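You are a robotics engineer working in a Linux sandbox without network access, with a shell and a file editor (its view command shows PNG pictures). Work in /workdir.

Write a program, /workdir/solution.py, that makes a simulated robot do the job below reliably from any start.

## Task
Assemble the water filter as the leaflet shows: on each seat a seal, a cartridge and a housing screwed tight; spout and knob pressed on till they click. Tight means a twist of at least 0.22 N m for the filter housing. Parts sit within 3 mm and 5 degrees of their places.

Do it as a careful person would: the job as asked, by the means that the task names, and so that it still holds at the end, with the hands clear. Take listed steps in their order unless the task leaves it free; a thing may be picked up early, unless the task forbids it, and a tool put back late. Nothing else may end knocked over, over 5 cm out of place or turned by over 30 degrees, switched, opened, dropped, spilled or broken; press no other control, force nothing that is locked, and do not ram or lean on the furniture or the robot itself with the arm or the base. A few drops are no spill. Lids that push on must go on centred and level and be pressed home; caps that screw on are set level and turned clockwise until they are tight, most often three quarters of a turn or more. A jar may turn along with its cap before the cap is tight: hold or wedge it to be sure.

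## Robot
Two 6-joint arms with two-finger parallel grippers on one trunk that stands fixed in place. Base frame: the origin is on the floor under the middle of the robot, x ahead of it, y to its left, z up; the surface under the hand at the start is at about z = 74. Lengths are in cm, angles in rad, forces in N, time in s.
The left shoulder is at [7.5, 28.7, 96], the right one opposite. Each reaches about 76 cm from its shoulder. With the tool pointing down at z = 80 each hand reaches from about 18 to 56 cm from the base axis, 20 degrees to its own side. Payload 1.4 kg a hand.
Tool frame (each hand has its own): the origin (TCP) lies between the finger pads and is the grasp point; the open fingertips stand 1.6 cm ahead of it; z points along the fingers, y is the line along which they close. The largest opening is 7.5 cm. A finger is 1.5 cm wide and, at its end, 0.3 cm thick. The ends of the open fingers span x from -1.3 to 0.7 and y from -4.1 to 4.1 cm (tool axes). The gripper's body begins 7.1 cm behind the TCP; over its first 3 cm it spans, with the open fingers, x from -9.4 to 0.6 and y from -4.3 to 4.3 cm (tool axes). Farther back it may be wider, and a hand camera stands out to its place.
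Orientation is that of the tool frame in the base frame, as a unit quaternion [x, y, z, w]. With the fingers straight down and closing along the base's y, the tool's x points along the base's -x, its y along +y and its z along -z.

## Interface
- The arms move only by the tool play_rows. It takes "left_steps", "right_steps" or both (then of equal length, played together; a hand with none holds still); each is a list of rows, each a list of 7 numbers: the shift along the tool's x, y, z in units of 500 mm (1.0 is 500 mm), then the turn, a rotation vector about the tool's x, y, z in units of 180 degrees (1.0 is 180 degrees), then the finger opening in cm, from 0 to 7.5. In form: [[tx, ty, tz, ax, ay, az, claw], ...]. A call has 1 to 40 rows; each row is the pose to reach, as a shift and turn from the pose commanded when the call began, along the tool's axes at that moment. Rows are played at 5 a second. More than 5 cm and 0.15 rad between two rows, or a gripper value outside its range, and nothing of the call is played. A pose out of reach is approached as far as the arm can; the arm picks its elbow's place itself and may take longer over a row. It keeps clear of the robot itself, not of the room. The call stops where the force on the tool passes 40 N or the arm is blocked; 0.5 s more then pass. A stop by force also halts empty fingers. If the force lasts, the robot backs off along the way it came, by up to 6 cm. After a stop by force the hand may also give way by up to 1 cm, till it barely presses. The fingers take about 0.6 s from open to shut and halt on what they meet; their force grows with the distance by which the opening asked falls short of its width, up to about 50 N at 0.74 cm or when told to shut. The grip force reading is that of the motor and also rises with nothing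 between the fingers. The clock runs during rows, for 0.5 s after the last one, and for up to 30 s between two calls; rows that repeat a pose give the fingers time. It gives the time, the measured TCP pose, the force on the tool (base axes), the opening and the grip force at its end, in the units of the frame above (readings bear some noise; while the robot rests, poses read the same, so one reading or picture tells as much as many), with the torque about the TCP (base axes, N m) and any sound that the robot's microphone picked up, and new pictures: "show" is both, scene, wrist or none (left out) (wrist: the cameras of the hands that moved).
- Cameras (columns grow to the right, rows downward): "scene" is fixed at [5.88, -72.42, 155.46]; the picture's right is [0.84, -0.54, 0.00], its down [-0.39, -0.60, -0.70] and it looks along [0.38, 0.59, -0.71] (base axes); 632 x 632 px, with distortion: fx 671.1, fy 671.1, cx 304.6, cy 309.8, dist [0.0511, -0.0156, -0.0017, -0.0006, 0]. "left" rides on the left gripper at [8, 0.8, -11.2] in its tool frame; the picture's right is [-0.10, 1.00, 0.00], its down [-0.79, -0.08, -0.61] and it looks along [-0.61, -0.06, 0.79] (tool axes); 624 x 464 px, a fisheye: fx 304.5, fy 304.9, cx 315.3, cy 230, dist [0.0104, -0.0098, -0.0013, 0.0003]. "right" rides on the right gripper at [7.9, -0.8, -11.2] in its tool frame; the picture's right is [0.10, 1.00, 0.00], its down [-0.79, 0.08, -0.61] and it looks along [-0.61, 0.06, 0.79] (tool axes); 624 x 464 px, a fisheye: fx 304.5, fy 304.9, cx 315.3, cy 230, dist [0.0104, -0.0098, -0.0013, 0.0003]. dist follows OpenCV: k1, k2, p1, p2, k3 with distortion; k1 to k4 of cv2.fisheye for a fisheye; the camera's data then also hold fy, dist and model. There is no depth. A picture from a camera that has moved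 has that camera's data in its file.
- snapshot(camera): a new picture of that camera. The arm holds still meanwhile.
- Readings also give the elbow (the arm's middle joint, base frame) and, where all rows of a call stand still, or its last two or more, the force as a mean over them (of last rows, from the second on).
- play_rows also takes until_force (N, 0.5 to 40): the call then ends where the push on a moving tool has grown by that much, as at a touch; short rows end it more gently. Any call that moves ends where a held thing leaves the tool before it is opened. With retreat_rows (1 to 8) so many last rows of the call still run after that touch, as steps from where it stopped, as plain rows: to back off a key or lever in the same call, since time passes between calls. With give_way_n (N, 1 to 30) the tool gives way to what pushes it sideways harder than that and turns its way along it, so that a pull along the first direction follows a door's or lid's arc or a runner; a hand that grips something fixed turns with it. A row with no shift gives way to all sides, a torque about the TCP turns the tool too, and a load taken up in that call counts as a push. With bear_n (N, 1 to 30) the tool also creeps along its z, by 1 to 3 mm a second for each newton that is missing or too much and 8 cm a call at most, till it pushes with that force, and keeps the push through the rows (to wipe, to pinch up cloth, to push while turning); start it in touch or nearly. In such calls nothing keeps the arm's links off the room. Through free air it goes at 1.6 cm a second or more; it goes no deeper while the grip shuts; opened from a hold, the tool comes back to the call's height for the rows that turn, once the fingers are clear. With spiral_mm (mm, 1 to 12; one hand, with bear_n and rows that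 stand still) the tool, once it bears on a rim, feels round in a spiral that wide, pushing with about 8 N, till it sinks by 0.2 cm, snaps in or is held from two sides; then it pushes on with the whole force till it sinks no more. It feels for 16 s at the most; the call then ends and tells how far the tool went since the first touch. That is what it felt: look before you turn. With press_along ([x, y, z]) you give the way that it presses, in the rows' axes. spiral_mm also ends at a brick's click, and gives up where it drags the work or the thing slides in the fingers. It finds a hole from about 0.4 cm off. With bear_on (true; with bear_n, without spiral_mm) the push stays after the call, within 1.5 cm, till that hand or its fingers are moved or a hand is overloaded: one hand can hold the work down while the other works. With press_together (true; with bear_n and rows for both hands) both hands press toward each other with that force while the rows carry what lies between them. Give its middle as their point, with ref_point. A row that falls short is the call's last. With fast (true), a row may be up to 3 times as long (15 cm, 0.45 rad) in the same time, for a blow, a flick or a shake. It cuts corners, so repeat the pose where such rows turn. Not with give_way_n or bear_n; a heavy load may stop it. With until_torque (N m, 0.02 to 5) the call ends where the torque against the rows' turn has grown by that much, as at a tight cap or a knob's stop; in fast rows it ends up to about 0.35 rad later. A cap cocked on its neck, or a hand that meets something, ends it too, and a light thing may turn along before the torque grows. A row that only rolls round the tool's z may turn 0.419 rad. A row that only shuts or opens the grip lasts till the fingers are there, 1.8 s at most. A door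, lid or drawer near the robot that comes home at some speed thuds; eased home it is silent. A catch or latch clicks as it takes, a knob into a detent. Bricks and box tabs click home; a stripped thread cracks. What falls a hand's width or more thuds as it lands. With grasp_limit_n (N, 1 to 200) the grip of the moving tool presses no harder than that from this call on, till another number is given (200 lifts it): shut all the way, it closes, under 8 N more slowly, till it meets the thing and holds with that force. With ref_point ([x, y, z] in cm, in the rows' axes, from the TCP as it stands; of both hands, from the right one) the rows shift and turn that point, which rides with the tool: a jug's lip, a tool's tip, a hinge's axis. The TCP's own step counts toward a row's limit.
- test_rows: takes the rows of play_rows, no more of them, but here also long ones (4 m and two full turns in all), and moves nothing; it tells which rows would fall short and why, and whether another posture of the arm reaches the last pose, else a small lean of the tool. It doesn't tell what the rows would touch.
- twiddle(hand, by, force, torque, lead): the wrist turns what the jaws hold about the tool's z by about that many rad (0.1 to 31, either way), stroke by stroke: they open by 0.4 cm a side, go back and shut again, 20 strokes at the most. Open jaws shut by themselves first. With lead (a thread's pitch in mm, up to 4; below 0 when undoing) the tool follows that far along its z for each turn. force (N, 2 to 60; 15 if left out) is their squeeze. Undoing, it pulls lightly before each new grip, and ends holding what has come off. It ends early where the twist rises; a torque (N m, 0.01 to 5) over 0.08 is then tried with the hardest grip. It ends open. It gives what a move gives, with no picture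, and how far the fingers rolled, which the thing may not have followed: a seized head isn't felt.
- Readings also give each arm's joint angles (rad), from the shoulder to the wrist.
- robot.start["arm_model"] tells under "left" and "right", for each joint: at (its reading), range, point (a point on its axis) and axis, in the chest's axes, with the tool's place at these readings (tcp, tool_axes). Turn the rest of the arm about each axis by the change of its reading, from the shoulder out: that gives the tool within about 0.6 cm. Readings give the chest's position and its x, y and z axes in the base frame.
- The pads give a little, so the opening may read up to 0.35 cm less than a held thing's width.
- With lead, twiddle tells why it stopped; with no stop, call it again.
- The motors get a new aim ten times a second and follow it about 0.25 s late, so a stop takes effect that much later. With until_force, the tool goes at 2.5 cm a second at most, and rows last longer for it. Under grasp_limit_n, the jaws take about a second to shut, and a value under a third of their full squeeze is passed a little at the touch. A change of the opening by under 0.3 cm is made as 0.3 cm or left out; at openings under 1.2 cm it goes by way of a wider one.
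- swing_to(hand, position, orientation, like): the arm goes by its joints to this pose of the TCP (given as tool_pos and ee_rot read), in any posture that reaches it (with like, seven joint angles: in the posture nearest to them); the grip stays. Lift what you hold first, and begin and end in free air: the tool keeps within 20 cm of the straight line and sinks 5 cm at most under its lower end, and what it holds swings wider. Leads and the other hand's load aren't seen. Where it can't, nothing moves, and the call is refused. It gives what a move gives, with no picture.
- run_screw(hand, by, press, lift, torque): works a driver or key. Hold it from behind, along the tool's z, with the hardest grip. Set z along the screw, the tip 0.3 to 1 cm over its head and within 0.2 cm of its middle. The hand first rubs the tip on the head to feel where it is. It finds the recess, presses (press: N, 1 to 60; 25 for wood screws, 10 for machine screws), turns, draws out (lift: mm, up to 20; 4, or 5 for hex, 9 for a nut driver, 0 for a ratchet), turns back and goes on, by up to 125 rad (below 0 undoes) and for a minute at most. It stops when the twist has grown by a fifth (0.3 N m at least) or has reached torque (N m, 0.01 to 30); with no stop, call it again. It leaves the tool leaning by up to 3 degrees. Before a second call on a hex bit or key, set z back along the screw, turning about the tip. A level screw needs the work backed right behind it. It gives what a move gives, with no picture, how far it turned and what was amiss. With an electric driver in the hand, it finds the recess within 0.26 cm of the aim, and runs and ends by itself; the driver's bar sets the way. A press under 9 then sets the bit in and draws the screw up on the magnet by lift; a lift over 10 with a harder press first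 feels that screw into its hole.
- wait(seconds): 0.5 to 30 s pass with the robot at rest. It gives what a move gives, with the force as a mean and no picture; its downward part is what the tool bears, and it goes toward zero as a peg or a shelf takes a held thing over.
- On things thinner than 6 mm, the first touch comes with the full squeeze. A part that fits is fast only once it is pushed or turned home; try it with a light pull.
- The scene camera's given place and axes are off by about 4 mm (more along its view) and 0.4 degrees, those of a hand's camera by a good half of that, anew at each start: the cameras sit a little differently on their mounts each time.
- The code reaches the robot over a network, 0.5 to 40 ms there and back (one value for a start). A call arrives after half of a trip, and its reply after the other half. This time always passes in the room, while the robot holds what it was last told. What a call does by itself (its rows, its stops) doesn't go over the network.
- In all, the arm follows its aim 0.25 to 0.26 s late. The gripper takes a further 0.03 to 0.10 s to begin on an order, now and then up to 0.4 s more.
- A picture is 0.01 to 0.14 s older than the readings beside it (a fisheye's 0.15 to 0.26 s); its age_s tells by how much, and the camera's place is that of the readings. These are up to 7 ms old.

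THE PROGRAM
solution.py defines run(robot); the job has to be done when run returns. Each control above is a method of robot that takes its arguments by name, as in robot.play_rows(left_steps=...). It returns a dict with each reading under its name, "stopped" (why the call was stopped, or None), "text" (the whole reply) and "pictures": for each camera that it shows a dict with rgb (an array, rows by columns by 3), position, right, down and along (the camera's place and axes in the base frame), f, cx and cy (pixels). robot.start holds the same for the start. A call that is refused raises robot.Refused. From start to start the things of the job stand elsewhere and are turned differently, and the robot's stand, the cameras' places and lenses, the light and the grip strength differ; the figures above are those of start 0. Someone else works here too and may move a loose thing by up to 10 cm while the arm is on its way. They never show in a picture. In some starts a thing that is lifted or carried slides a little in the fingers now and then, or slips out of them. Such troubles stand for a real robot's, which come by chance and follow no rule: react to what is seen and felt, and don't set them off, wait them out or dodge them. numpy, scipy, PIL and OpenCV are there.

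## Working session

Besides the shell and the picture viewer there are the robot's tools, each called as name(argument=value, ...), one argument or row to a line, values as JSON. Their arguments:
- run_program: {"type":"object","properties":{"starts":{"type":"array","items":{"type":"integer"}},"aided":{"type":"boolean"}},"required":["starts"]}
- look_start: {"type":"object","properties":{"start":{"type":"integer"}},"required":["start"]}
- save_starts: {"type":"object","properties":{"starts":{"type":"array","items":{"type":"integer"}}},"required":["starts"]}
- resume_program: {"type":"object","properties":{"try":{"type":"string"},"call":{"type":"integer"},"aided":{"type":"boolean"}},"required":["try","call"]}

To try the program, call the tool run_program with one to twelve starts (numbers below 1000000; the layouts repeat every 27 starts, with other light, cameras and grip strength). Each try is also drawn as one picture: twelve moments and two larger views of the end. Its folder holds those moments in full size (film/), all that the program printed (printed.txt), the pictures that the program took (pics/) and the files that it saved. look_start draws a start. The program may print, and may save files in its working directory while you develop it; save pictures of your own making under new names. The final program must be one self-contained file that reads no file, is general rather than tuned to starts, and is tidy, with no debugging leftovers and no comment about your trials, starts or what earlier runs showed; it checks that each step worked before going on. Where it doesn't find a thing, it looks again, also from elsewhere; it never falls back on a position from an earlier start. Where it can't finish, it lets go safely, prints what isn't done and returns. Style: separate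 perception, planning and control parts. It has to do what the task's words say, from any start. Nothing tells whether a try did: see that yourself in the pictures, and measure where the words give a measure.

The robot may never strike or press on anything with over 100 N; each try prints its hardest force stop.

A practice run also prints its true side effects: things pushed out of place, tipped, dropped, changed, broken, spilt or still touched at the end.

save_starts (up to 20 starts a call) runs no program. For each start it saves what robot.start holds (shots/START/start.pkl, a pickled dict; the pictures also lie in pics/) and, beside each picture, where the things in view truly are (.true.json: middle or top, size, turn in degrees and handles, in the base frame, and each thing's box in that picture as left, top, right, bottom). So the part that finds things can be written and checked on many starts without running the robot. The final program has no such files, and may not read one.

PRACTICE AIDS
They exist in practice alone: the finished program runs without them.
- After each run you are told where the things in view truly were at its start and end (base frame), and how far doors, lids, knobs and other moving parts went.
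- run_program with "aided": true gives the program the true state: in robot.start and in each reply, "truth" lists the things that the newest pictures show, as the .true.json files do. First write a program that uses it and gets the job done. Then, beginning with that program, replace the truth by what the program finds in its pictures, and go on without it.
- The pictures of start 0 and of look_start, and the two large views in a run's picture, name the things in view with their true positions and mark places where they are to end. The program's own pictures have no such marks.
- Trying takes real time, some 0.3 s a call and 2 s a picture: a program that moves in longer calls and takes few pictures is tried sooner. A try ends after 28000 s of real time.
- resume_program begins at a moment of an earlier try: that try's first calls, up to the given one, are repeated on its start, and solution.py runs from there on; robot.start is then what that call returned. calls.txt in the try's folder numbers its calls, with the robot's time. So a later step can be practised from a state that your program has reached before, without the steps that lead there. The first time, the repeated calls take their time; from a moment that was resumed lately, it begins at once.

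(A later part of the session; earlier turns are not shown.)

```bash
cd /workdir && cat src/c1_parts.py src/c2_kinds.py
```

```text
# ======================================================================================
# Models of the parts. A part's frame has its origin in the face that is set down on the
# filter base, and z up. The base's frame has x toward the tap end.
# ======================================================================================

TABLE = 74.0
BASE_LEVEL, DECK, NECK_TOP, PEG_TOP = TABLE + 0.5, 3.1, 4.5, 6.1
NECK_RADIUS, PEG_RADIUS, HOUSING_HOME = 2.31, 0.59, 3.6
SEATS = (-11.5, -2.7, 6.1)
KNOB_STEM, SPOUT_STUB = np.array([13.5, -3.03, 4.85]), np.array([13.5, 2.26, 5.6])
SEAL_INNER, SEAL_OUTER, SEAL_HEIGHT = 2.39, 2.87, 0.52
BEND, HOLDER_PEG = np.array([3.0, 0, 12.6]), np.array([-3.0, 0, 3])
SEEN, WOOD, FOREIGN, TIMBER, RED, ORANGE, BLUE, BLACK, PALE, GREY = 2 ** np.arange(10, dtype=np.uint16)

# For each sort of edge: a mix of red, green and blue that is higher inside, whether its sign is
# to be trusted, the least slope that counts and how far off (pixels) it may be found.
EDGES = {
    "deck": (0, 0, 1, True, 12, 1), "foot": (-0.4, 0, 1, True, 4, 1), "dot": (0, 0, -1, True, 8, 1),
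    "shade": (-0.3, -0.5, -0.2, True, 2, 1), "any": (0.3, 0.5, 0.2, False, 3, 1), "brass": (1, 1, -2, True, 12, 1),
    "red": (1, -1.8, 0, True, 8, 1.5), "blue": (-1, 0, 1, True, 7, 1), "orange": (1, 0, -2, True, 9, 1),
    "black": (-0.6, -0.4, 0, True, 5, 1), "white": (0, 0.3, 0.7, False, 4, 1), "clear": (-0.55, 0, 1, True, 2, 2),
    "collar": (-1, 0, 1, True, 5, 3.5), "chrome": (-0.5, 0.5, 0.5, False, 4, 1.3),
    "timber": (0.4, 0.6, 0, True, 4, 1), "finger": (-0.6, -0.3, -0.1, True, 5, 1),
}


@dataclass
class Outline:
    """Points on the outline of a thing, the outline's direction there and the way out of the thing."""
    points: np.ndarray
    tangents: np.ndarray
    outward: np.ndarray
    sorts: np.ndarray

    def __getitem__(self, keep):
        return Outline(self.points[keep], self.tangents[keep], self.outward[keep], self.sorts[keep])

    def moved(self, T):
        return Outline(apply(T, self.points), self.tangents @ T[:3, :3].T, self.outward @ T[:3, :3].T, self.sorts)

    @cached_property
    def table(self):
        return np.array([EDGES[sort] for sort in self.sorts], np.float32).reshape(-1, 6)

    def facing(self, eye):
        return self[dot(eye - self.points, self.outward) > 0]


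def edge(sort, points, tangents, outward):
    points, tangents, outward = np.broadcast_arrays(points, tangents, outward)
    return Outline(points, tangents, outward, np.full(len(points), sort))


def joined(outlines):
    return Outline(*[np.concatenate([getattr(o, name) for o in outlines])
                     for name in ("points", "tangents", "outward", "sorts")])


def segment(sort, a, b, count, outward):
    t = 0.1 + 0.8 * (np.arange(count)[:, None] + 0.5) / count
    return edge(sort, a + t * (b - a), unit(b - a), outward)


def spokes(count):
    return rz(np.arange(count) * 2 * np.pi / count) @ X


def circle(sort, centre, radius, count):
    out = spokes(count)
    return edge(sort, centre + radius * out, np.cross(Z, out), out)


def swept(sort, eye, spine, out, width, low, high, fillet, inner=False):
    """Outline of a rounded section, `width` deep, that is swept along a level curve."""
    tangents = np.cross(Z, out)
    normal = unit(np.cross(tangents, spine + (low + high) / 2 * Z - eye))
    normal *= np.where((dot(normal, out) > 0) != inner, 1, -1)[:, None]
    points = spine - (width - fillet if inner else fillet) * out + fillet * normal
    points[:, 2] += np.where(normal[:, 2] > 0, high - fillet, low + fillet)
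    return edge(sort, points, tangents, normal)


def rims(sort, eye, radius, low, high, fillet, count, wall=None):
    """Outline of the ends of a cylinder or, with a wall, of the hole in it."""
    out = spokes(count)
    return swept(sort, eye, radius * out, out, wall, low, high, fillet, wall is not None)


def flanks(sort, eye, centre, radius, low, high, count):
    """The two straight sides of an upright cylinder."""
    way = (eye - centre)[:2]
    spread = np.arccos(min(radius / norm(way), 1))
    out = rz(np.arctan2(way[1], way[0]) + np.repeat([spread, -spread], count)) @ X
    heights = np.tile(np.linspace(low, high, count), 2)[:, None]
    return edge(sort, centre * [1, 1, 0] + radius * out + heights * Z, Z, out)


def deck_border():
    """Points round the base's body, and the way out at each."""
    points, outs = [], []
    for quarter in range(4):
        a, b, count = (16.5, 5.5, 18) if quarter % 2 == 0 else (5.5, 16.5, 58)
        along = ((np.arange(count) + 0.5) / count * 2 - 1)[:, None] * (b - 1.87)
        corner = rz((np.arange(6) + 0.5) * np.pi / 12) @ X
        R = rz(quarter * np.pi / 2).T
        points += [(a * X + along * Y) @ R, (1.87 * corner + [a - 1.87, b - 1.87, 0]) @ R]
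        outs += [np.tile(X, (count, 1)) @ R, corner @ R]
    return np.vstack(points), np.vstack(outs)


DECK_BORDER = deck_border()


def base_body_outline(eye):
    border, out = DECK_BORDER
    near = dot(eye - border, out) > 0
    return joined([swept("deck", eye, border, out, 0, 0, DECK, 0.3)[~near],
                   edge("foot", border, np.cross(Z, out), out - Z)[near]]
                  + [circle("dot", np.array([x, -4.2, DECK]), 0.7, 14) for x in SEATS])


def deck_outline(eye):
    border, out = DECK_BORDER
    return edge("deck", border - 0.1 * out + (DECK - 0.1) * Z, np.cross(Z, out), out)


def base_outline(eye):
    pieces = [base_body_outline(eye), flanks("brass", eye, KNOB_STEM, 0.37, 4.0, 4.6, 4)]
    for x in SEATS:
        pieces += [circle("shade", x * X + DECK * Z, NECK_RADIUS, 30).facing(eye),
                   flanks("any", eye, x * X, PEG_RADIUS, NECK_TOP + 0.3, PEG_TOP - 0.4, 4)]
    return joined(pieces)


def seal_outline(eye):
    return joined([rims("red", eye, SEAL_OUTER, 0, SEAL_HEIGHT, 0.07, 48),
                   rims("red", eye, SEAL_OUTER, 0, SEAL_HEIGHT, 0.07, 40, SEAL_OUTER - SEAL_INNER)])


def cartridge_outline(colour, eye):
    glare = 0.035 if colour == "white" else 0.015
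    return joined([rims(colour, eye, 1.9 + glare, 0.3 * (colour == "orange"), 7.5, 0.3, 40),
                   flanks(colour, eye, 0 * X, 1.84 + glare, 0.8, 6.4, 14)])


def knob_outline(eye):
    return joined([rims("blue", eye, 1.37, 0, 1.9, 0.12, 40), flanks("blue", eye, 0 * X, 1.37, 0.3, 1.6, 6)])


def housing_outline(eye):
    out = spokes(40)
    near = dot(eye - 2.8 * out, out) > 0
    mouth = edge("blue", 2.81 * out, np.cross(Z, out), -Z)
    sort, radius = ("collar", 2.6) if eye[2] > 2.5 else ("blue", 2.81)
    shoulder = edge(sort, radius * out + 1.6 * Z, np.cross(Z, out), Z)
    dome = rims("clear", eye, 2.59, 1.6, 9.7, 0.55, 24)
    return joined([mouth[near | (eye[2] < 0)], shoulder[near], flanks("blue", eye, 0 * X, 2.83, 0.2, 1.4, 5),
                   flanks("clear", eye, 0 * X, 2.6, 2.8, 8.8, 10), dome[dome.points[:, 2] > 5]])


def spout_spine():
    """Points along the middle of the spout's tube, and its direction at each."""
    turn = ry(np.linspace(0, np.pi, 17))
    points = [np.linspace(4.4, 12, 14)[:, None] * Z, BEND - 3 * turn @ X, [[6, 0, 12], [6, 0, 11.5]]]
    return np.vstack(points), np.vstack([np.tile(Z, (14, 1)), turn @ Z, [-Z, -Z]])


SPOUT_SPINE = spout_spine()


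def spout_outline(eye):
    spine, way = SPOUT_SPINE
    side = unit(np.cross(way, spine - eye))
    flange = rims("chrome", eye, 1.27, 0, 0.5, 0.05, 24)
    return joined([edge("chrome", spine + 0.38 * s * side, way, s * side) for s in (1, -1)]
                  + [flanks("chrome", eye, 0 * X, 1.03, 1.0, 2.6, 6), flange[flange.points[:, 2] < 0.25]])


def board_outline(length, width, eye):
    corners = np.array([[1, 1], [-1, 1], [-1, -1], [1, -1], [1, 1]]) @ [X * length / 2, Y * width / 2] + Z
    return joined([segment("timber", a, b, int(norm(b - a) * 1.3), np.cross(unit(b - a), Z))
                   for a, b in itertools.pairwise(corners)])


def holder_outline(eye):
    return joined([board_outline(12, 7, eye), flanks("shade", eye, HOLDER_PEG, 0.5, 1.2, 2.2, 12)])


def finger_outline(hand, eye):
    """The wide open fingers and their rack, in the tool's frame; `hand` is 1 for left, -1 for right."""
    rim = np.array([[-4.1, 3.94, -2.24], [-0.75, 3.79, 1.66], [0.51, 3.81, 1.71], [0.53, 4.08, 1.76],
                    [0.52, 4.58, -0.99], [0.51, 6.04, -4.45], [0.96, 5.92, -5.58]])
    rack = np.array([[0.65, 0.6, -6.34], [0.64, 3, -6.33], [0.6, 0.24, -6.5], [0.01, 0.25, -7.11]]) * [1, hand, 1]
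    pieces = [segment("finger", *rack[:2], 10, Z), segment("finger", *rack[2:], 4, -hand * Y)]
    for mirror in ([1, 1, 1], [1, -1, 1]):
        pieces += [segment("finger", a * mirror, b * mirror, count, out * mirror)
                   for a, b, count, out in zip(rim, rim[1:], (16, 4, 3, 10, 12, 5), (-Y, -Y, Z, Y, Y, Y))]
    return joined(pieces)


@dataclass
class Solid:
    """An upright box with rounded upright edges, or only its wall. A cylinder is one, too."""
    frame: np.ndarray
    half: np.ndarray
    corner: float = 0.0
    wall: float = 0.0

    def moved(self, T):
        return Solid(T @ self.frame, self.half, self.corner, self.wall)

    def grown(self, margin):
        return Solid(self.frame, self.half + margin, self.corner + margin, self.wall and self.wall + 2 * margin)

    def distance(self, points):
        p = abs((points - self.frame[:3, 3]) @ self.frame[:3, :3]) - self.half
        x, y, z = p[..., 0] + self.corner, p[..., 1] + self.corner, p[..., 2]
        side = np.hypot(np.maximum(x, 0), np.maximum(y, 0)) + np.minimum(np.maximum(x, y), 0) - self.corner
        if self.wall:
            side = abs(side + self.wall / 2) - self.wall / 2
        return np.hypot(np.maximum(side, 0), np.maximum(z, 0)) + np.minimum(np.maximum(side, z), 0)

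    def surface(self, margin):
        """Points round the solid, a margin outside it."""
        out = spokes(12) @ rz(np.pi / 12)
        ring = np.sign(out) * (self.half - self.corner) + (self.corner + margin) * out
        ring = np.vstack([ring + t * (np.roll(ring, 1, 0) - ring) for t in (0, 1 / 3, 2 / 3)])
        heights = np.linspace(-1, 1, 2 + int(self.half[2] / 3)) * (self.half[2] + margin)
        return apply(self.frame, (ring + heights[:, None, None] * Z).reshape(-1, 3))


def box(x, y, z, corner=0.0):
    spans = np.array([x, y, z], float)
    return Solid(pose(p=spans.mean(1)), np.ptp(spans, axis=1) / 2, corner)


def cylinder(radius, low, high, centre=0 * X, wall=0.0):
    middle = [centre[0], centre[1], (low + high) / 2]
    return Solid(pose(p=middle), np.array([radius, radius, (high - low) / 2]), radius, wall)


def rod(radius, a, b):
    return cylinder(radius, 0, norm(b - a)).moved(pose(turn_onto(Z, unit(b - a)), a))


def balls(radius, points):
    points = np.asarray(points, float).reshape(-1, 3)
    return np.c_[points, np.full(len(points), radius)]


def column(radius, low, high):
    """Balls that fill a cylinder."""
    size = min(radius / 2, (high - low) / 2)
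    heights = np.linspace(low + size, high - size, 1 + int((high - low) / size / 2))
    return balls(size, (radius - size) * spokes(8) + heights[:, None, None] * Z)


@dataclass
class Grasps:
    """Ways to hold a part: the tool's pose in the part's frame, the openings and a price for each."""
    poses: np.ndarray
    width: np.ndarray
    opening: np.ndarray
    price: np.ndarray

    def __add__(self, other):
        return Grasps(*map(np.concatenate, zip(vars(self).values(), vars(other).values())))


def grasps(rows):
    return Grasps(*map(np.array, zip(*rows)))


def across(height, lean, depth, turn=0):
    """The tool's pose when it leans by an angle and its fingertips reach past a point on the axis."""
    return pose(rz(turn * DEG) @ ry(-lean * DEG) @ DOWN, height * Z) @ pose(p=(depth - 1.6) * Z)


def pinch(lean, below, ahead):
    """The tool's pose across a wall that runs along x; the lower corner of the fingertips lies below and ahead."""
    corner = [ahead * np.sign(lean), 0, -below]
    return pose(ry(-lean * DEG) @ DOWN, corner) @ pose(p=[-0.65 * np.sign(lean), 0, -1.6])


def stretched(heights, depths, width, opening):
    """Many shallow grasps of a round part, in fine steps."""
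    return grasps((across(height, lean, depth, turn), width, opening, max(depths) - depth) for height in heights
                  for depth in depths for lean in np.arange(-135, 136, 5) for turn in (0, 5, 10))


LEANS = (-135, -120, -105, -90, -75, -60, -45, -30, -15, 0, 10, 20, 30, 38, 45, 52, 60, 68, 75, 82, 90, 105, 120, 135)


@dataclass(eq=False)
class Kind:
    """All that is known of a sort of thing."""
    name: str
    outline: object           # gives the outline as seen from an eye
    solids: list
    paints: list              # colours, each with the solids that show it
    rests: tuple = (pose(),)  # its poses at rest on a level surface at height 0
    balls: np.ndarray = None
    grasps: Grasps = None
    squeeze: float = 30.0
    round: bool = False       # a turn about its z changes nothing
    floors: tuple = (0,)      # heights above the table at which it may rest
    sure: float = 0.5         # the share of its outline that must be found
    turning: Grasps = None    # ways to turn or press it on its site
    far: Grasps = None        # ways to take it at the end of the arms' reach

    @cached_property
    def centre(self):
        points = np.vstack([solid.surface(0) for solid in self.solids])
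        return (points.min(0) + points.max(0)) / 2


def lying(radius):
    return pose(ry(np.pi / 2), radius * Z)


def cartridge(name, colour):
    body = [cylinder(1.9, 0, 7.5)]
    return Kind(name + " cartridge", partial(cartridge_outline, name), body, [(colour, body)],
                (pose(), lying(1.9)), column(1.9, 0, 7.5),
                grasps((across(height, lean, 1.2), 3.7, 5.8, 0.2 * (height < 6) + abs(lean) / 150)
                       for height in (6, 4.5) for lean in LEANS), round=True,
                far=stretched((6.7,), (0.6, 1.1), 3.7, 5.4))


def seal():
    ring = [cylinder(SEAL_OUTER, 0, SEAL_HEIGHT, wall=SEAL_OUTER - SEAL_INNER)]
    return Kind("seal", seal_outline, ring, [(RED, ring)], (pose(),), balls(0.3, 2.63 * spokes(16) + 0.25 * Z),
                grasps((shifted(pinch(lean, below, 0.6 * ((lean / 45) ** 2 - 1)), 2.68 * side * Y), 0.47, 1.3,
                        abs(lean - 10) / 100 + 1.5 * (below < 0))
                       for lean in (-10, 10, 20, 30, 38, 45, 52, 58) for side in (1, -1) for below in (0.42, -0.08)),
                squeeze=12, round=True, floors=(1.6, 0, 4.2))


def housing():
    collar, body = cylinder(2.85, 0, 1.6), cylinder(2.7, 1.6, 9.9)
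    return Kind("housing", housing_outline, [collar, body], [(BLUE, [collar]), (GREY, [body])],
                (lying(2.8), pose()), column(2.85, 0, 10),
                grasps((across(height, lean, 1.3), 5.54, opening, abs(height - 7) / 15 + (opening < 7) / 2)
                       for height in (7.8, 6.3, 4.5) for lean in LEANS for opening in (7.4, 6.4)), round=True,
                turning=grasps((across(height, lean, 1.3), 5.54, opening, 7.4 - opening + (height < 7.5) / 4)
                               for height in (7.6, 6.8) for lean in (0, 10, 20, 30, 38, 45, 52, 60)
                               for opening in (7.4, 6.8)),
                far=stretched((1.6, 4, 6.5, 8.8), (0.5, 1), 5.6, 6.7))


def knob():
    body = [cylinder(1.38, 0, 1.9)]
    return Kind("knob", knob_outline, body, [(BLUE, body)], (pose(), lying(1.38)), column(1.38, 0, 1.9),
                grasps((across(1.25, lean, 0.45), 2.68, 4.6, abs(lean - 10) / 100) for lean in LEANS), round=True,
                turning=grasps((across(1.25, lean, 0.45), 2.68, 4.6, lean / 40) for lean in (0, 10, 20, 30, 38, 45, 52)),
                far=stretched((1.3,), (0.15, 0.4), 2.68, 4.2))


def spout():
    spine, way = SPOUT_SPINE
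    tube = [rod(0.45, a, b) for a, b in itertools.pairwise(spine[[0, 14, 18, 22, 26, 30, 32]])]
    socket = [cylinder(1.45, 0, 0.5), cylinder(1.25, 0, 3.2), cylinder(0.8, 3.2, 4.4)]
    places = [pose(np.c_[along * way[i], np.cross(face * Y, along * way[i]), face * Y], spine[i])
              for i in (2, 4, 9, 16, 19, 22, 25, 28, 31) for along in (1, -1) for face in (1, -1)]
    return Kind("spout", spout_outline, socket + tube, [(GREY, socket[:2]), (GREY, tube)],
                tuple(pose(ry(93.5 * DEG) @ rz(side * np.pi / 2), 1.4 * Z) for side in (1, -1)),
                np.vstack([balls(1.3, np.array([[1.2], [2.6]]) * Z), balls(0.55, spine[::2])]),
                grasps((place @ pinch(lean, below, 0.3), 0.78, 2.4, (below < 0.5) / 2 + (norm(place[:3, 3] - 6 * Z) / 8) ** 2)
                       for place in places for lean in (-28, -22, -15, 0, 15, 28, 38, 45, 52) for below in (0.8, 0.35)),
                squeeze=200, floors=(0, 1), sure=0.3,
                turning=grasps((across(height, lean, 1.0), 0.78, 3.0, (lean - 62) / 30 + (height > 6) / 3)
                               for height in (5.3, 6.3) for lean in (63, 68, 75)),
                far=grasps((place @ pose(rx(roll * DEG)) @ pinch(lean, 0.45, 0.3), 0.78, 2.4,
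                            abs(roll) / 30 + (norm(place[:3, 3] - 6 * Z) / 8) ** 2)
                           for place in places for lean in range(-30, 56, 5) for roll in range(-27, 28, 9)))


def filter_base():
    body = box((-16.5, 16.5), (-5.5, 5.5), (-0.5, DECK), 1.87)
    fittings = [rod(0.8, np.array([-18.5, 0, 1.5]), 1.5 * Z - 16 * X), cylinder(0.4, DECK, KNOB_STEM[2], KNOB_STEM),
                cylinder(0.5, DECK, SPOUT_STUB[2], SPOUT_STUB)]
    seats = [cylinder(radius, DECK, top, x * X) for x in SEATS
             for radius, top in ((NECK_RADIUS, NECK_TOP), (PEG_RADIUS, PEG_TOP))]
    return Kind("filter base", base_outline, [body] + fittings + seats, [(PALE, [body])], (pose(p=0.5 * Z),))


def board(name, outline, length, fittings):
    plate = box((-length / 2, length / 2), (-3.5, 3.5), (0, 1))
    return Kind(name, outline, [plate] + fittings, [(TIMBER, [plate])], sure=0.55)


SEAL, HOUSING, KNOB, SPOUT, BASE = seal(), housing(), knob(), spout(), filter_base()
CARTRIDGES = (cartridge("white", PALE), cartridge("black", BLACK), cartridge("orange", ORANGE))
SEAL_REST = board("seal rest", partial(board_outline, 25, 7), 25,
                  [box((-12.5, 12.5), sorted((0.95 * side, 1.48 * side)), (0, 1.6)) for side in (1, -1)])
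HOLDER = board("spout holder", holder_outline, 12, [cylinder(0.55, 0, HOLDER_PEG[2], HOLDER_PEG)])
INVENTORY = {HOUSING: 3, **dict.fromkeys(CARTRIDGES, 1), KNOB: 1, SEAL: 3, SPOUT: 1, SEAL_REST: 1, HOLDER: 1}
SITES = ([(f"seal on seat {n + 1}", SEAL, x * X, NECK_TOP, DECK) for n, x in enumerate(SEATS)]
         + [(kind.name, kind, x * X, PEG_TOP, 4.6) for kind, x in zip(CARTRIDGES, SEATS)]
         + [(f"housing on seat {n + 1}", HOUSING, x * X, 12.1, 4.3) for n, x in enumerate(SEATS)]
         + [("knob", KNOB, KNOB_STEM, KNOB_STEM[2], 3.85), ("spout", SPOUT, SPOUT_STUB, SPOUT_STUB[2], 3.85)])
FURNITURE = [box((-100, 200), (-200, 200), (0, TABLE)), box((-50, 16.5), (-45, 45), (0, 88.5)), cylinder(8, 88, 170),
             cylinder(6, 88, 100, [6, 29]), cylinder(6, 88, 100, [6, -29])]

LOOSE, LOST, HELD, FITTED = "loose", "lost", "held", "fitted"


@dataclass(eq=False)
class Thing:
    kind: Kind
    pose: np.ndarray          # if it is lost, where it was last
    state: str = LOOSE

    @property
    def centre(self):
        return apply(self.pose, self.kind.centre)

    @property
    def solids(self):
        return [solid.moved(self.pose) for solid in self.kind.solids]


@dataclass(eq=False)
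class Site:
    """A place on the filter base, with the heights of a part's underside as it goes on."""
    name: str
    kind: Kind
    spot: np.ndarray
    entry: float              # here it meets what it goes over
    rest: float               # this far it sinks without force
    thing: Thing = None

    def pose(self, base, height):
        return base @ pose(p=[self.spot[0], self.spot[1], height])


class World:
    """What is known of the table and of the things on it."""

    def __init__(self):
        self.base, self.things = None, []
        self.walls = list(FURNITURE)
        self.table = np.zeros((0, 3))     # points well inside the table's edges

    def all(self, *states, kind=None):
        return [thing for thing in self.things if thing.state in states and kind in (None, thing.kind)]

    def lacks(self, kind):
        return len(self.all(LOOSE, HELD, FITTED, kind=kind)) < INVENTORY[kind]

    def add(self, thing):
        """Enters a thing that has been found, in place of the nearest lost one of its kind."""
        lost = self.all(LOST, kind=thing.kind)
        if lost:
            self.things.remove(min(lost, key=lambda other: norm(other.centre - thing.centre)))
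        self.things.append(thing)

    def solids(self, *without):
        """The obstacles. A lost thing counts as one until it has been found elsewhere."""
        things = [thing for thing in self.all(LOOSE, LOST, FITTED) if thing not in without]
        return self.walls + [solid for thing in things for solid in thing.solids]

    def coming(self, kind):
        """The solids that may stand on the seats by the time that a part of a kind is needed."""
        shapes = [] if kind is SEAL else kind.solids if kind in CARTRIDGES else HOUSING.solids
        return [solid.moved(self.base.pose @ pose(p=[x, 0, NECK_TOP])) for x in SEATS for solid in shapes]

    def blockers(self, thing):
        """The solids that may hide a part of a thing."""
        return [solid.grown(0.25 * (thing is self.base)) for other in self.all(LOOSE, FITTED)
                if other is not thing and norm(other.centre - thing.centre) < 32
                and (other.kind is not SEAL or thing is self.base) for solid in other.solids]

    def place_base(self, base):
        if self.base is None:
            self.base = Thing(BASE, base, FITTED)
            self.things.append(self.base)
        move = base @ inv(self.base.pose)
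        for thing in self.all(FITTED):
            thing.pose = move @ thing.pose


def clearance(points, radii, solids, limit=3.0):
    """How far each ball stays from the nearest solid, up to a limit."""
    flat = points.reshape(-1, 3)
    radii = np.broadcast_to(radii, points.shape[:-1]).ravel()
    least = np.full(len(flat), float(limit))
    low, high = (flat.T - radii - limit).copy(), (flat.T + radii + limit).copy()
    lowest, highest = low.min(1, initial=np.inf), high.max(1, initial=-np.inf)
    for solid in solids:
        extent, middle = abs(solid.frame[:3, :3]) @ solid.half, solid.frame[:3, 3]
        if (lowest < middle + extent).all() and (highest > middle - extent).all():
            near = np.flatnonzero(((low < (middle + extent)[:, None]) & (high > (middle - extent)[:, None])).all(0))
            least[near] = np.minimum(least[near], solid.distance(flat[near]) - radii[near])
    return least.reshape(points.shape[:-1])


def arm_solids(model, q):
    """A generous hull of a whole arm."""
    frames = model.frames(q)
    joints = [frames[0][:3, 3] - 7 * Z, frames[1][:3, 3], frames[2][:3, 3], apply(frames[2], [6, 0, 6]),
              frames[3][:3, 3], apply(frames[-1], [-4.4, 0, -14])]
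    hand = [box((-10, 1.5), (-6.5, 6.5), (-17, -5)), box((-5, 1), (-5.5, 5.5), (-5, 2)), box((0, 11), (-2, 2), (-14, -9))]
    return ([rod(5, a - 3 * unit(b - a), b + 3 * unit(b - a)) for a, b in itertools.pairwise(joints)]
            + [solid.moved(frames[-1]) for solid in hand])
```

```bash
cd /workdir && cat src/d1_vision.py src/d3_follow.py
```

```text
# ======================================================================================
# Perception: pictures, edges and the fitting of poses
# ======================================================================================

def box_corners(*spans):
    return np.array(list(itertools.product(*spans)), float)


def gripper_hulls(hand, opening):
    """Convex pieces, in the tool's frame, that cover the gripper as its camera sees it."""
    tip, kink = box_corners((-0.7, 0.65), (0, 0.35), (1.65,)), box_corners((-2.8, 0.7), (0, 0.9), (-1.1,))
    waist, root = box_corners((-5.4, 0.8), (0, 2.3), (-4.3,)), box_corners((-9, 1.2), (0, 2.45), (-5.6, -7.2))
    finger = [np.vstack([tip, kink]), np.vstack([kink, waist]), np.vstack([waist, root])]
    hulls = [(piece + opening / 2 * Y) * [1, side, 1] for piece in finger for side in (1, -1)]
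    rack = box_corners((0, 0.9), (hand * (opening / 2 - 3.6), hand * (opening / 2 + 2)), (-6.2, -7.3))
    return hulls + [rack, box_corners((-9, 0.6), (-4.6, 4.6), (-7, -10)), box_corners((-8, -1), (-3.2, 3.2), (-9, -16))]


class View:
    """A picture, the pose of the camera that took it and the part of it that the robot leaves free."""

    def __init__(self, picture, camera, gain=1.0, gripper=(), arms=()):
        self.rgb, self.camera, self.gain = picture["rgb"], camera, np.float32(gain)
        self.f, self.lens = picture["f"], np.array(picture["dist"], float)
        self.matrix = np.array([[picture["f"], 0, picture["cx"]], [0, picture["fy"], picture["cy"]], [0, 0, 1]])
        self.side = self.joints = self.tool = None      # of the arm that carries the camera
        self.fisheye = picture["model"] == "fisheye"
        self.free = np.zeros(self.rgb.shape[:2], np.uint8)
        cv2.circle(self.free, (int(picture["cx"]), int(picture["cy"])), int(1.04 * self.f), 255, -1)
        self.cover([between_corners(hull) for hull in gripper] + [solid.surface(0) for solid in arms])
        self.free = cv2.erode(self.free, np.ones((5, 5), np.uint8), borderValue=0)

    @property
    def eye(self):
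        return self.camera[:3, 3]

    def pixels(self, points):
        """Where points that are given in the camera's frame show."""
        x, y, z, k = points[..., 0], points[..., 1], points[..., 2], self.lens
        if self.fisheye:
            r = np.hypot(x, y) + 1e-9
            t = np.minimum(np.arctan2(r, z), 1.5)
            s = t * t
            scale = t * (1 + s * (k[0] + s * (k[1] + s * (k[2] + s * k[3])))) / r
            x, y = x * scale, y * scale
        else:
            x, y = x / z, y / z
            s = x * x + y * y
            scale = 1 + s * (k[0] + s * (k[1] + s * k[4]))
            x, y = (x * scale + 2 * k[2] * x * y + k[3] * (s + 2 * x * x),
                    y * scale + k[2] * (s + 2 * y * y) + 2 * k[3] * x * y)
        return np.stack([x, y], -1) * np.diag(self.matrix)[:2] + self.matrix[:2, 2]

    def project(self, points):
        return self.pixels((points - self.eye) @ self.camera[:3, :3])

    def silhouette(self, hulls):
        """The pixels that convex pieces cover."""
        mask = np.zeros(self.rgb.shape[:2], np.uint8)
        for hull in hulls:
            points = (hull - self.eye) @ self.camera[:3, :3]
            points = points[points[:, 2] > (0.1 if self.fisheye else 0.6) * norm(points)]
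            if len(points) > 2:
                cv2.fillConvexPoly(mask, cv2.convexHull(np.round(self.pixels(points)).astype(np.int32)), 1)
        return mask > 0

    def cover(self, hulls):
        self.free[self.silhouette(hulls)] = 0

    def colours(self):
        """The colour classes that each free pixel belongs to."""
        rgb = cv2.GaussianBlur(self.rgb, (0, 0), 0.8) * self.gain + 4
        warm, yellow, green = np.log(rgb[..., 0] / rgb[..., 1]), np.log(rgb[..., 1] / rgb[..., 2]), rgb[..., 1]
        black = green < 34
        wood = ~black & (abs(warm - 0.33) < 0.19) & (abs(yellow - 0.55) < 0.42) & (warm + yellow > 0.38)
        blue = ~black & (warm + yellow < -0.55)
        grey = ~blue & (warm + yellow < 0.38)
        red = ~black & (warm > 0.56) & (yellow < warm + 0.25)
        classes = {SEEN: True, WOOD: wood, FOREIGN: ~wood, TIMBER: wood & (green > 135) & (warm < 0.33), RED: red,
                   ORANGE: ~black & ~red & (warm > 0.48) & (yellow > 1.0), BLUE: blue, BLACK: black,
                   PALE: grey & (green > 85), GREY: grey}
        return sum(flag * np.uint16(mask) for flag, mask in classes.items()) * (self.free > 0)

    def sample(self, image, pixels):
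        grid = pixels.reshape(-1, pixels.shape[-2], 2).astype(np.float32)
        values = cv2.remap(image, grid, None, cv2.INTER_LINEAR)
        return values.reshape(pixels.shape[:-1] + image.shape[2:])

    def shows(self, points):
        ahead = (points - self.eye) @ self.camera[:3, 2] > 0
        return ahead & (self.sample(self.free, self.project(points)) > 250)

    def rank(self, outline, poses, reach):
        """How well a model's outline parts inside from outside at each of many poses (-1 to 1)."""
        soft = cv2.GaussianBlur(self.rgb, (0, 0), reach / 2.5)
        table = outline.table
        scores = []
        for batch in np.array_split(inv(self.camera) @ poses, 1 + len(poses) * len(table) // 50000):
            points, turn = apply(batch, outline.points), np.swapaxes(batch[:, :3, :3], 1, 2)
            normal = np.cross(outline.tangents @ turn, points)
            normal = unit(normal) * (np.sign(dot(normal, outline.outward @ turn)) * norm(points))[..., None]
            pixels = self.pixels(np.array([points + s * reach / self.f * normal for s in (-1, 1)]))
            inside, outside = self.sample(soft, pixels).astype(np.float32)
            step = np.clip(dot(inside - outside, table[:, :3] * self.gain) / (6 * table[:, 4]), -1, 1)
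            step = np.where(table[:, 3] > 0, step, abs(step))
            scores.append((step * (self.sample(self.free, pixels).min(0) > 250)).mean(1))
        return np.concatenate(scores)

    def find_edges(self, outline, width):
        """Seeks each point's edge up to `width` pixels across the outline.

        Gives which points are in view, which were found, and the normals of the planes through
        the eye in which they were found.
        """
        rays = outline.points - self.eye
        pixel = norm(rays)[:, None] / self.f
        normal = unit(np.cross(outline.tangents, rays))
        normal *= np.sign(dot(normal, outline.outward))[:, None]
        steps = np.arange(-width - 2, width + 2.01, 0.5)
        lines = outline.points[:, None] + (normal * pixel)[:, None] * steps[:, None]
        pixels = self.project(np.array([lines + k * (outline.tangents * pixel)[:, None] for k in (-1, 0, 1)]))
        table = outline.table
        signal = dot(self.sample(self.rgb, pixels).mean(0), table[:, None, :3] * self.gain)
        slope = -2 * gaussian_filter1d(signal, 1.5, axis=1, order=1, mode="nearest")
        free = self.sample(self.free, pixels[1]) > 250
        slope = np.where(table[:, 3:4] > 0, slope, abs(slope))
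        rows = np.arange(len(rays))
        i = 4 + np.argmax((slope * free * np.exp(-0.35 * (steps / width) ** 2))[:, 4:-4], 1)
        for _ in range(2):
            i = np.clip(i + (slope[rows, i + 1] > slope[rows, i]) - (slope[rows, i - 1] > slope[rows, i]),
                        2, len(steps) - 3)
        a, b, c = slope[rows, i - 1], slope[rows, i], slope[rows, i + 1]
        offset = steps[i] + 0.5 * np.clip(0.5 * (a - c) / np.minimum(a - 2 * b + c, -1e-6), -1, 1)
        planes = unit(np.cross(outline.tangents, rays + normal * pixel * offset[:, None]))
        return free[:, len(steps) // 2], free[rows, i] & (b > table[:, 4]) & (b >= a) & (b >= c), planes


def between_corners(corners):
    """Corners of a convex piece and points between them, since a fisheye bends straight lines."""
    a, b = np.triu_indices(len(corners), 1)
    return np.vstack([corners] + [corners[a] * t + corners[b] * (1 - t) for t in (0.25, 0.5, 0.75)])


@dataclass
class Fit:
    pose: np.ndarray
    support: float           # share of the outline in view that lies on an edge
    in_view: float           # share of the outline that is in view
    information: np.ndarray


def fit_pose(view, outline_of, guess, spread, widths, frame, blockers=(), start=None):
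    """Draws a model's outline onto the edges in a view.

    The pose may turn about and shift along the axes of `frame` by some `spread` from the guess. Points
    of the outline that lie behind one of the `blockers` are left out. The search sets out from `start`.
    """
    prior = np.diag(1 / np.asarray(spread, float) ** 2)
    local, eye = inv(frame) @ guess, apply(inv(frame), view.eye)
    T = guess if start is None else start
    step = inv(frame) @ T @ inv(local)
    x = np.r_[rotvec(step[:3, :3]), step[:3, 3]]
    for width in widths:
        model = outline_of(apply(inv(T), view.eye))
        outline = model.moved(T)
        visible, found, planes = view.find_edges(outline, width)
        visible &= ~hidden(outline.points, view.eye, blockers)
        found &= visible
        points, planes = model.points[found], planes[found] @ frame[:3, :3]
        scales = (view.f / norm(outline.points - view.eye) / outline.table[:, 5])[found]
        for _ in range(4):
            P = apply(pose(rot(x[:3]), x[3:]) @ local, points)
            miss = dot(planes, P - eye) * scales
            J = np.c_[np.cross(P - x[3:], planes), planes] * scales[:, None]
            weighted = J.T / (1 + (miss / max(width / 3, 0.7)) ** 2) ** 2 / max(width / 3, 1) ** 2
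            information = weighted @ J + prior
            x = x - np.linalg.solve(information, weighted @ miss + prior @ x)
        T = frame @ pose(rot(x[:3]), x[3:]) @ local
    return Fit(T, (abs(miss) < 1).sum() / max(visible.sum(), 8), visible.mean(), information)


def best_fit(view, outline_of, starts, spread, frame, blockers):
    """The best of the fits that set out from several poses."""
    fit = partial(fit_pose, view, outline_of, spread=spread, frame=frame, blockers=blockers)
    rough = sorted((fit(T, widths=(9, 5)) for T in starts), key=lambda fit: fit.support)
    return max((fit(each.pose, widths=(4, 3, 2)) for each in rough[-3:]), key=lambda fit: fit.support)


def hidden(points, eye, solids):
    """Which points lie behind a solid."""
    if not len(solids):
        return np.zeros(len(points), bool)
    along = np.linspace(0.12, 1, 22)[:, None] ** 2 * 0.8
    return clearance(points[:, None] + along * (eye - points)[:, None], 0, solids, 0).min(1) < -0.08


def variations(guess, frame, spans, steps):
    """Poses on a grid of turns about, and shifts along, the axes of a frame."""
    axes = [np.linspace(-span, span, 2 * round(span / step) + 1) if span else [0] for span, step in zip(spans, steps)]
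    x = np.stack(np.meshgrid(*axes), -1).reshape(-1, 6)
    return frame @ pose(rot(x[:, :3]), x[:, 3:]) @ inv(frame) @ guess


def best_of(view, outline_of, guess, poses, reach):
    scores = view.rank(outline_of(apply(inv(guess), view.eye)), poses, reach)
    return poses[np.argmax(scores)], scores.max()


def follow(world, view, thing):
    """The pose of a loose thing as a view shows it, or None if it isn't about where it was."""
    for search in (0, 1.5):
        fit = fit_resting(view, thing.kind, thing.pose, world.blockers(thing), search=search)
        if fit.support > thing.kind.sure + 0.15 * (search == 0) and fit.in_view > 0.25:
            return fit.pose
    return None


def sight_base(world, view, known=None):
    """The filter base as a view shows it, or None. A sighting from nearly the same place may be given."""
    blockers = world.blockers(world.base)
    if known is not None:
        fit = fit_pose(view, base_outline, known, [0.004] * 3 + [0.2] * 3, (7, 4, 3, 2), pose(p=known[:3, 3]),
                       blockers + Thing(BASE, known).solids[1:])
        if fit.support > 0.7:
            return fit.pose
    fit = fit_base(view, world.base.pose, blockers, 0.012, 0.7, 16)
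    if fit.support < 0.7:
        fit = find_base(view, world.base.pose[:3, 3], 13)
    if fit is None:
        return None
    distance, angle = gap(levelled(fit.pose), world.base.pose)
    if fit.in_view > 0.3 and (distance > 1.2 or angle > 2.5 * DEG):
        world.place_base(levelled(fit.pose))
    return fit.pose


def review(world, view):
    """Checks all that a view should show and seeks what is lacking; tells whether anything has changed."""
    before = world.base.pose
    if share_in_view(view, world.base, world.blockers(world.base)) > 0.45:
        sight_base(world, view)
    changed = world.base.pose is not before
    for thing in world.all(LOOSE):
        if norm(thing.centre - view.eye) < 42 and share_in_view(view, thing, world.blockers(thing)) > 0.6:
            seen = follow(world, view, thing)
            if seen is None:
                thing.state, changed = LOST, True
            elif norm(apply(seen, thing.kind.centre) - thing.centre) > 1.2:
                thing.pose, changed = seen, True
    if any(world.lacks(kind) for kind in INVENTORY):
        changed |= complete(world, chart_of(world, [view]))
    return changed


def fit_held(world, view, thing, grip):
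    """The pose of a held part in the tool's frame. Between the pads it may have slid and swung."""
    kind, pads = thing.kind, view.tool @ pose(p=1.0 * Z)
    guess = thing.pose = view.tool @ grip
    blockers = world.blockers(thing)
    roll, swing, play = (0.15, 0.12, 0.25) if kind is SEAL else (0.001, 0.001, 0.06)
    fit = fit_pose(view, kind.outline, guess, (roll, swing, roll, 0.3, play, 0.3), (9, 6, 4, 3, 2), pads, blockers)
    if fit.support < kind.sure + 0.3:
        starts = variations(guess, pads, (0.2 * (kind is SEAL), 0.2, 0, 0.7, 0, 0.7), (0.2, 0.2, 1, 0.7, 1, 0.7))
        slid = best_fit(view, kind.outline, starts, (roll, max(swing, 0.06), roll, 0.3, play, 0.3), pads, blockers)
        if slid.support > fit.support + (0.3 if kind is SPOUT else 0.17):
            fit = slid
    return inv(view.tool) @ fit.pose if fit.support > kind.sure - 0.1 else grip


def fit_seated(world, view, site, base):
    """The pose, in the filter base's frame, of the part on a site; None if the view shows none there."""
    thing, frame = site.thing, site.pose(base, site.rest)
    guess = base @ inv(world.base.pose) @ thing.pose
    blockers = [solid.moved(base @ inv(world.base.pose)) for solid in world.blockers(thing)]
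    outline = site.kind.outline
    if site.kind is SEAL:
        hanging = [pose(ry(tilt * DEG), [offset, 0, lift + 2.85 * np.sin(tilt * DEG)])
                   for tilt in (0, 6, 12, 18, 24) for offset in (0, 0.4, 0.8, 1.2, 1.6) for lift in (0, 0.35, 0.7, 1.1)]
        poses, spread = (frame @ pose(ROUND)[:, None] @ np.array(hanging)).reshape(-1, 4, 4), [0.1] * 3 + [0.3] * 3
        starts = poses[np.argsort(view.rank(outline(apply(inv(guess), view.eye)), poses, 3))[-12:]]
    else:
        starts = variations(guess, frame, (0, 0, 0.6 * (site.kind is SPOUT), 0, 0, 1.2), (1, 1, 0.06, 1, 1, 0.4))
        spread = (0.004, 0.004, 0.002, 0.05, 0.05, 0.3)
    fit = fit_pose(view, outline, guess, spread, (6, 4, 3, 2), frame, blockers)
    other = best_fit(view, outline, starts, spread, frame, blockers)
    if other.support > fit.support + (0.2 if site.kind is SPOUT else 0.05):
        fit = other
    return inv(base) @ fit.pose if fit.support > 0.42 else None
```

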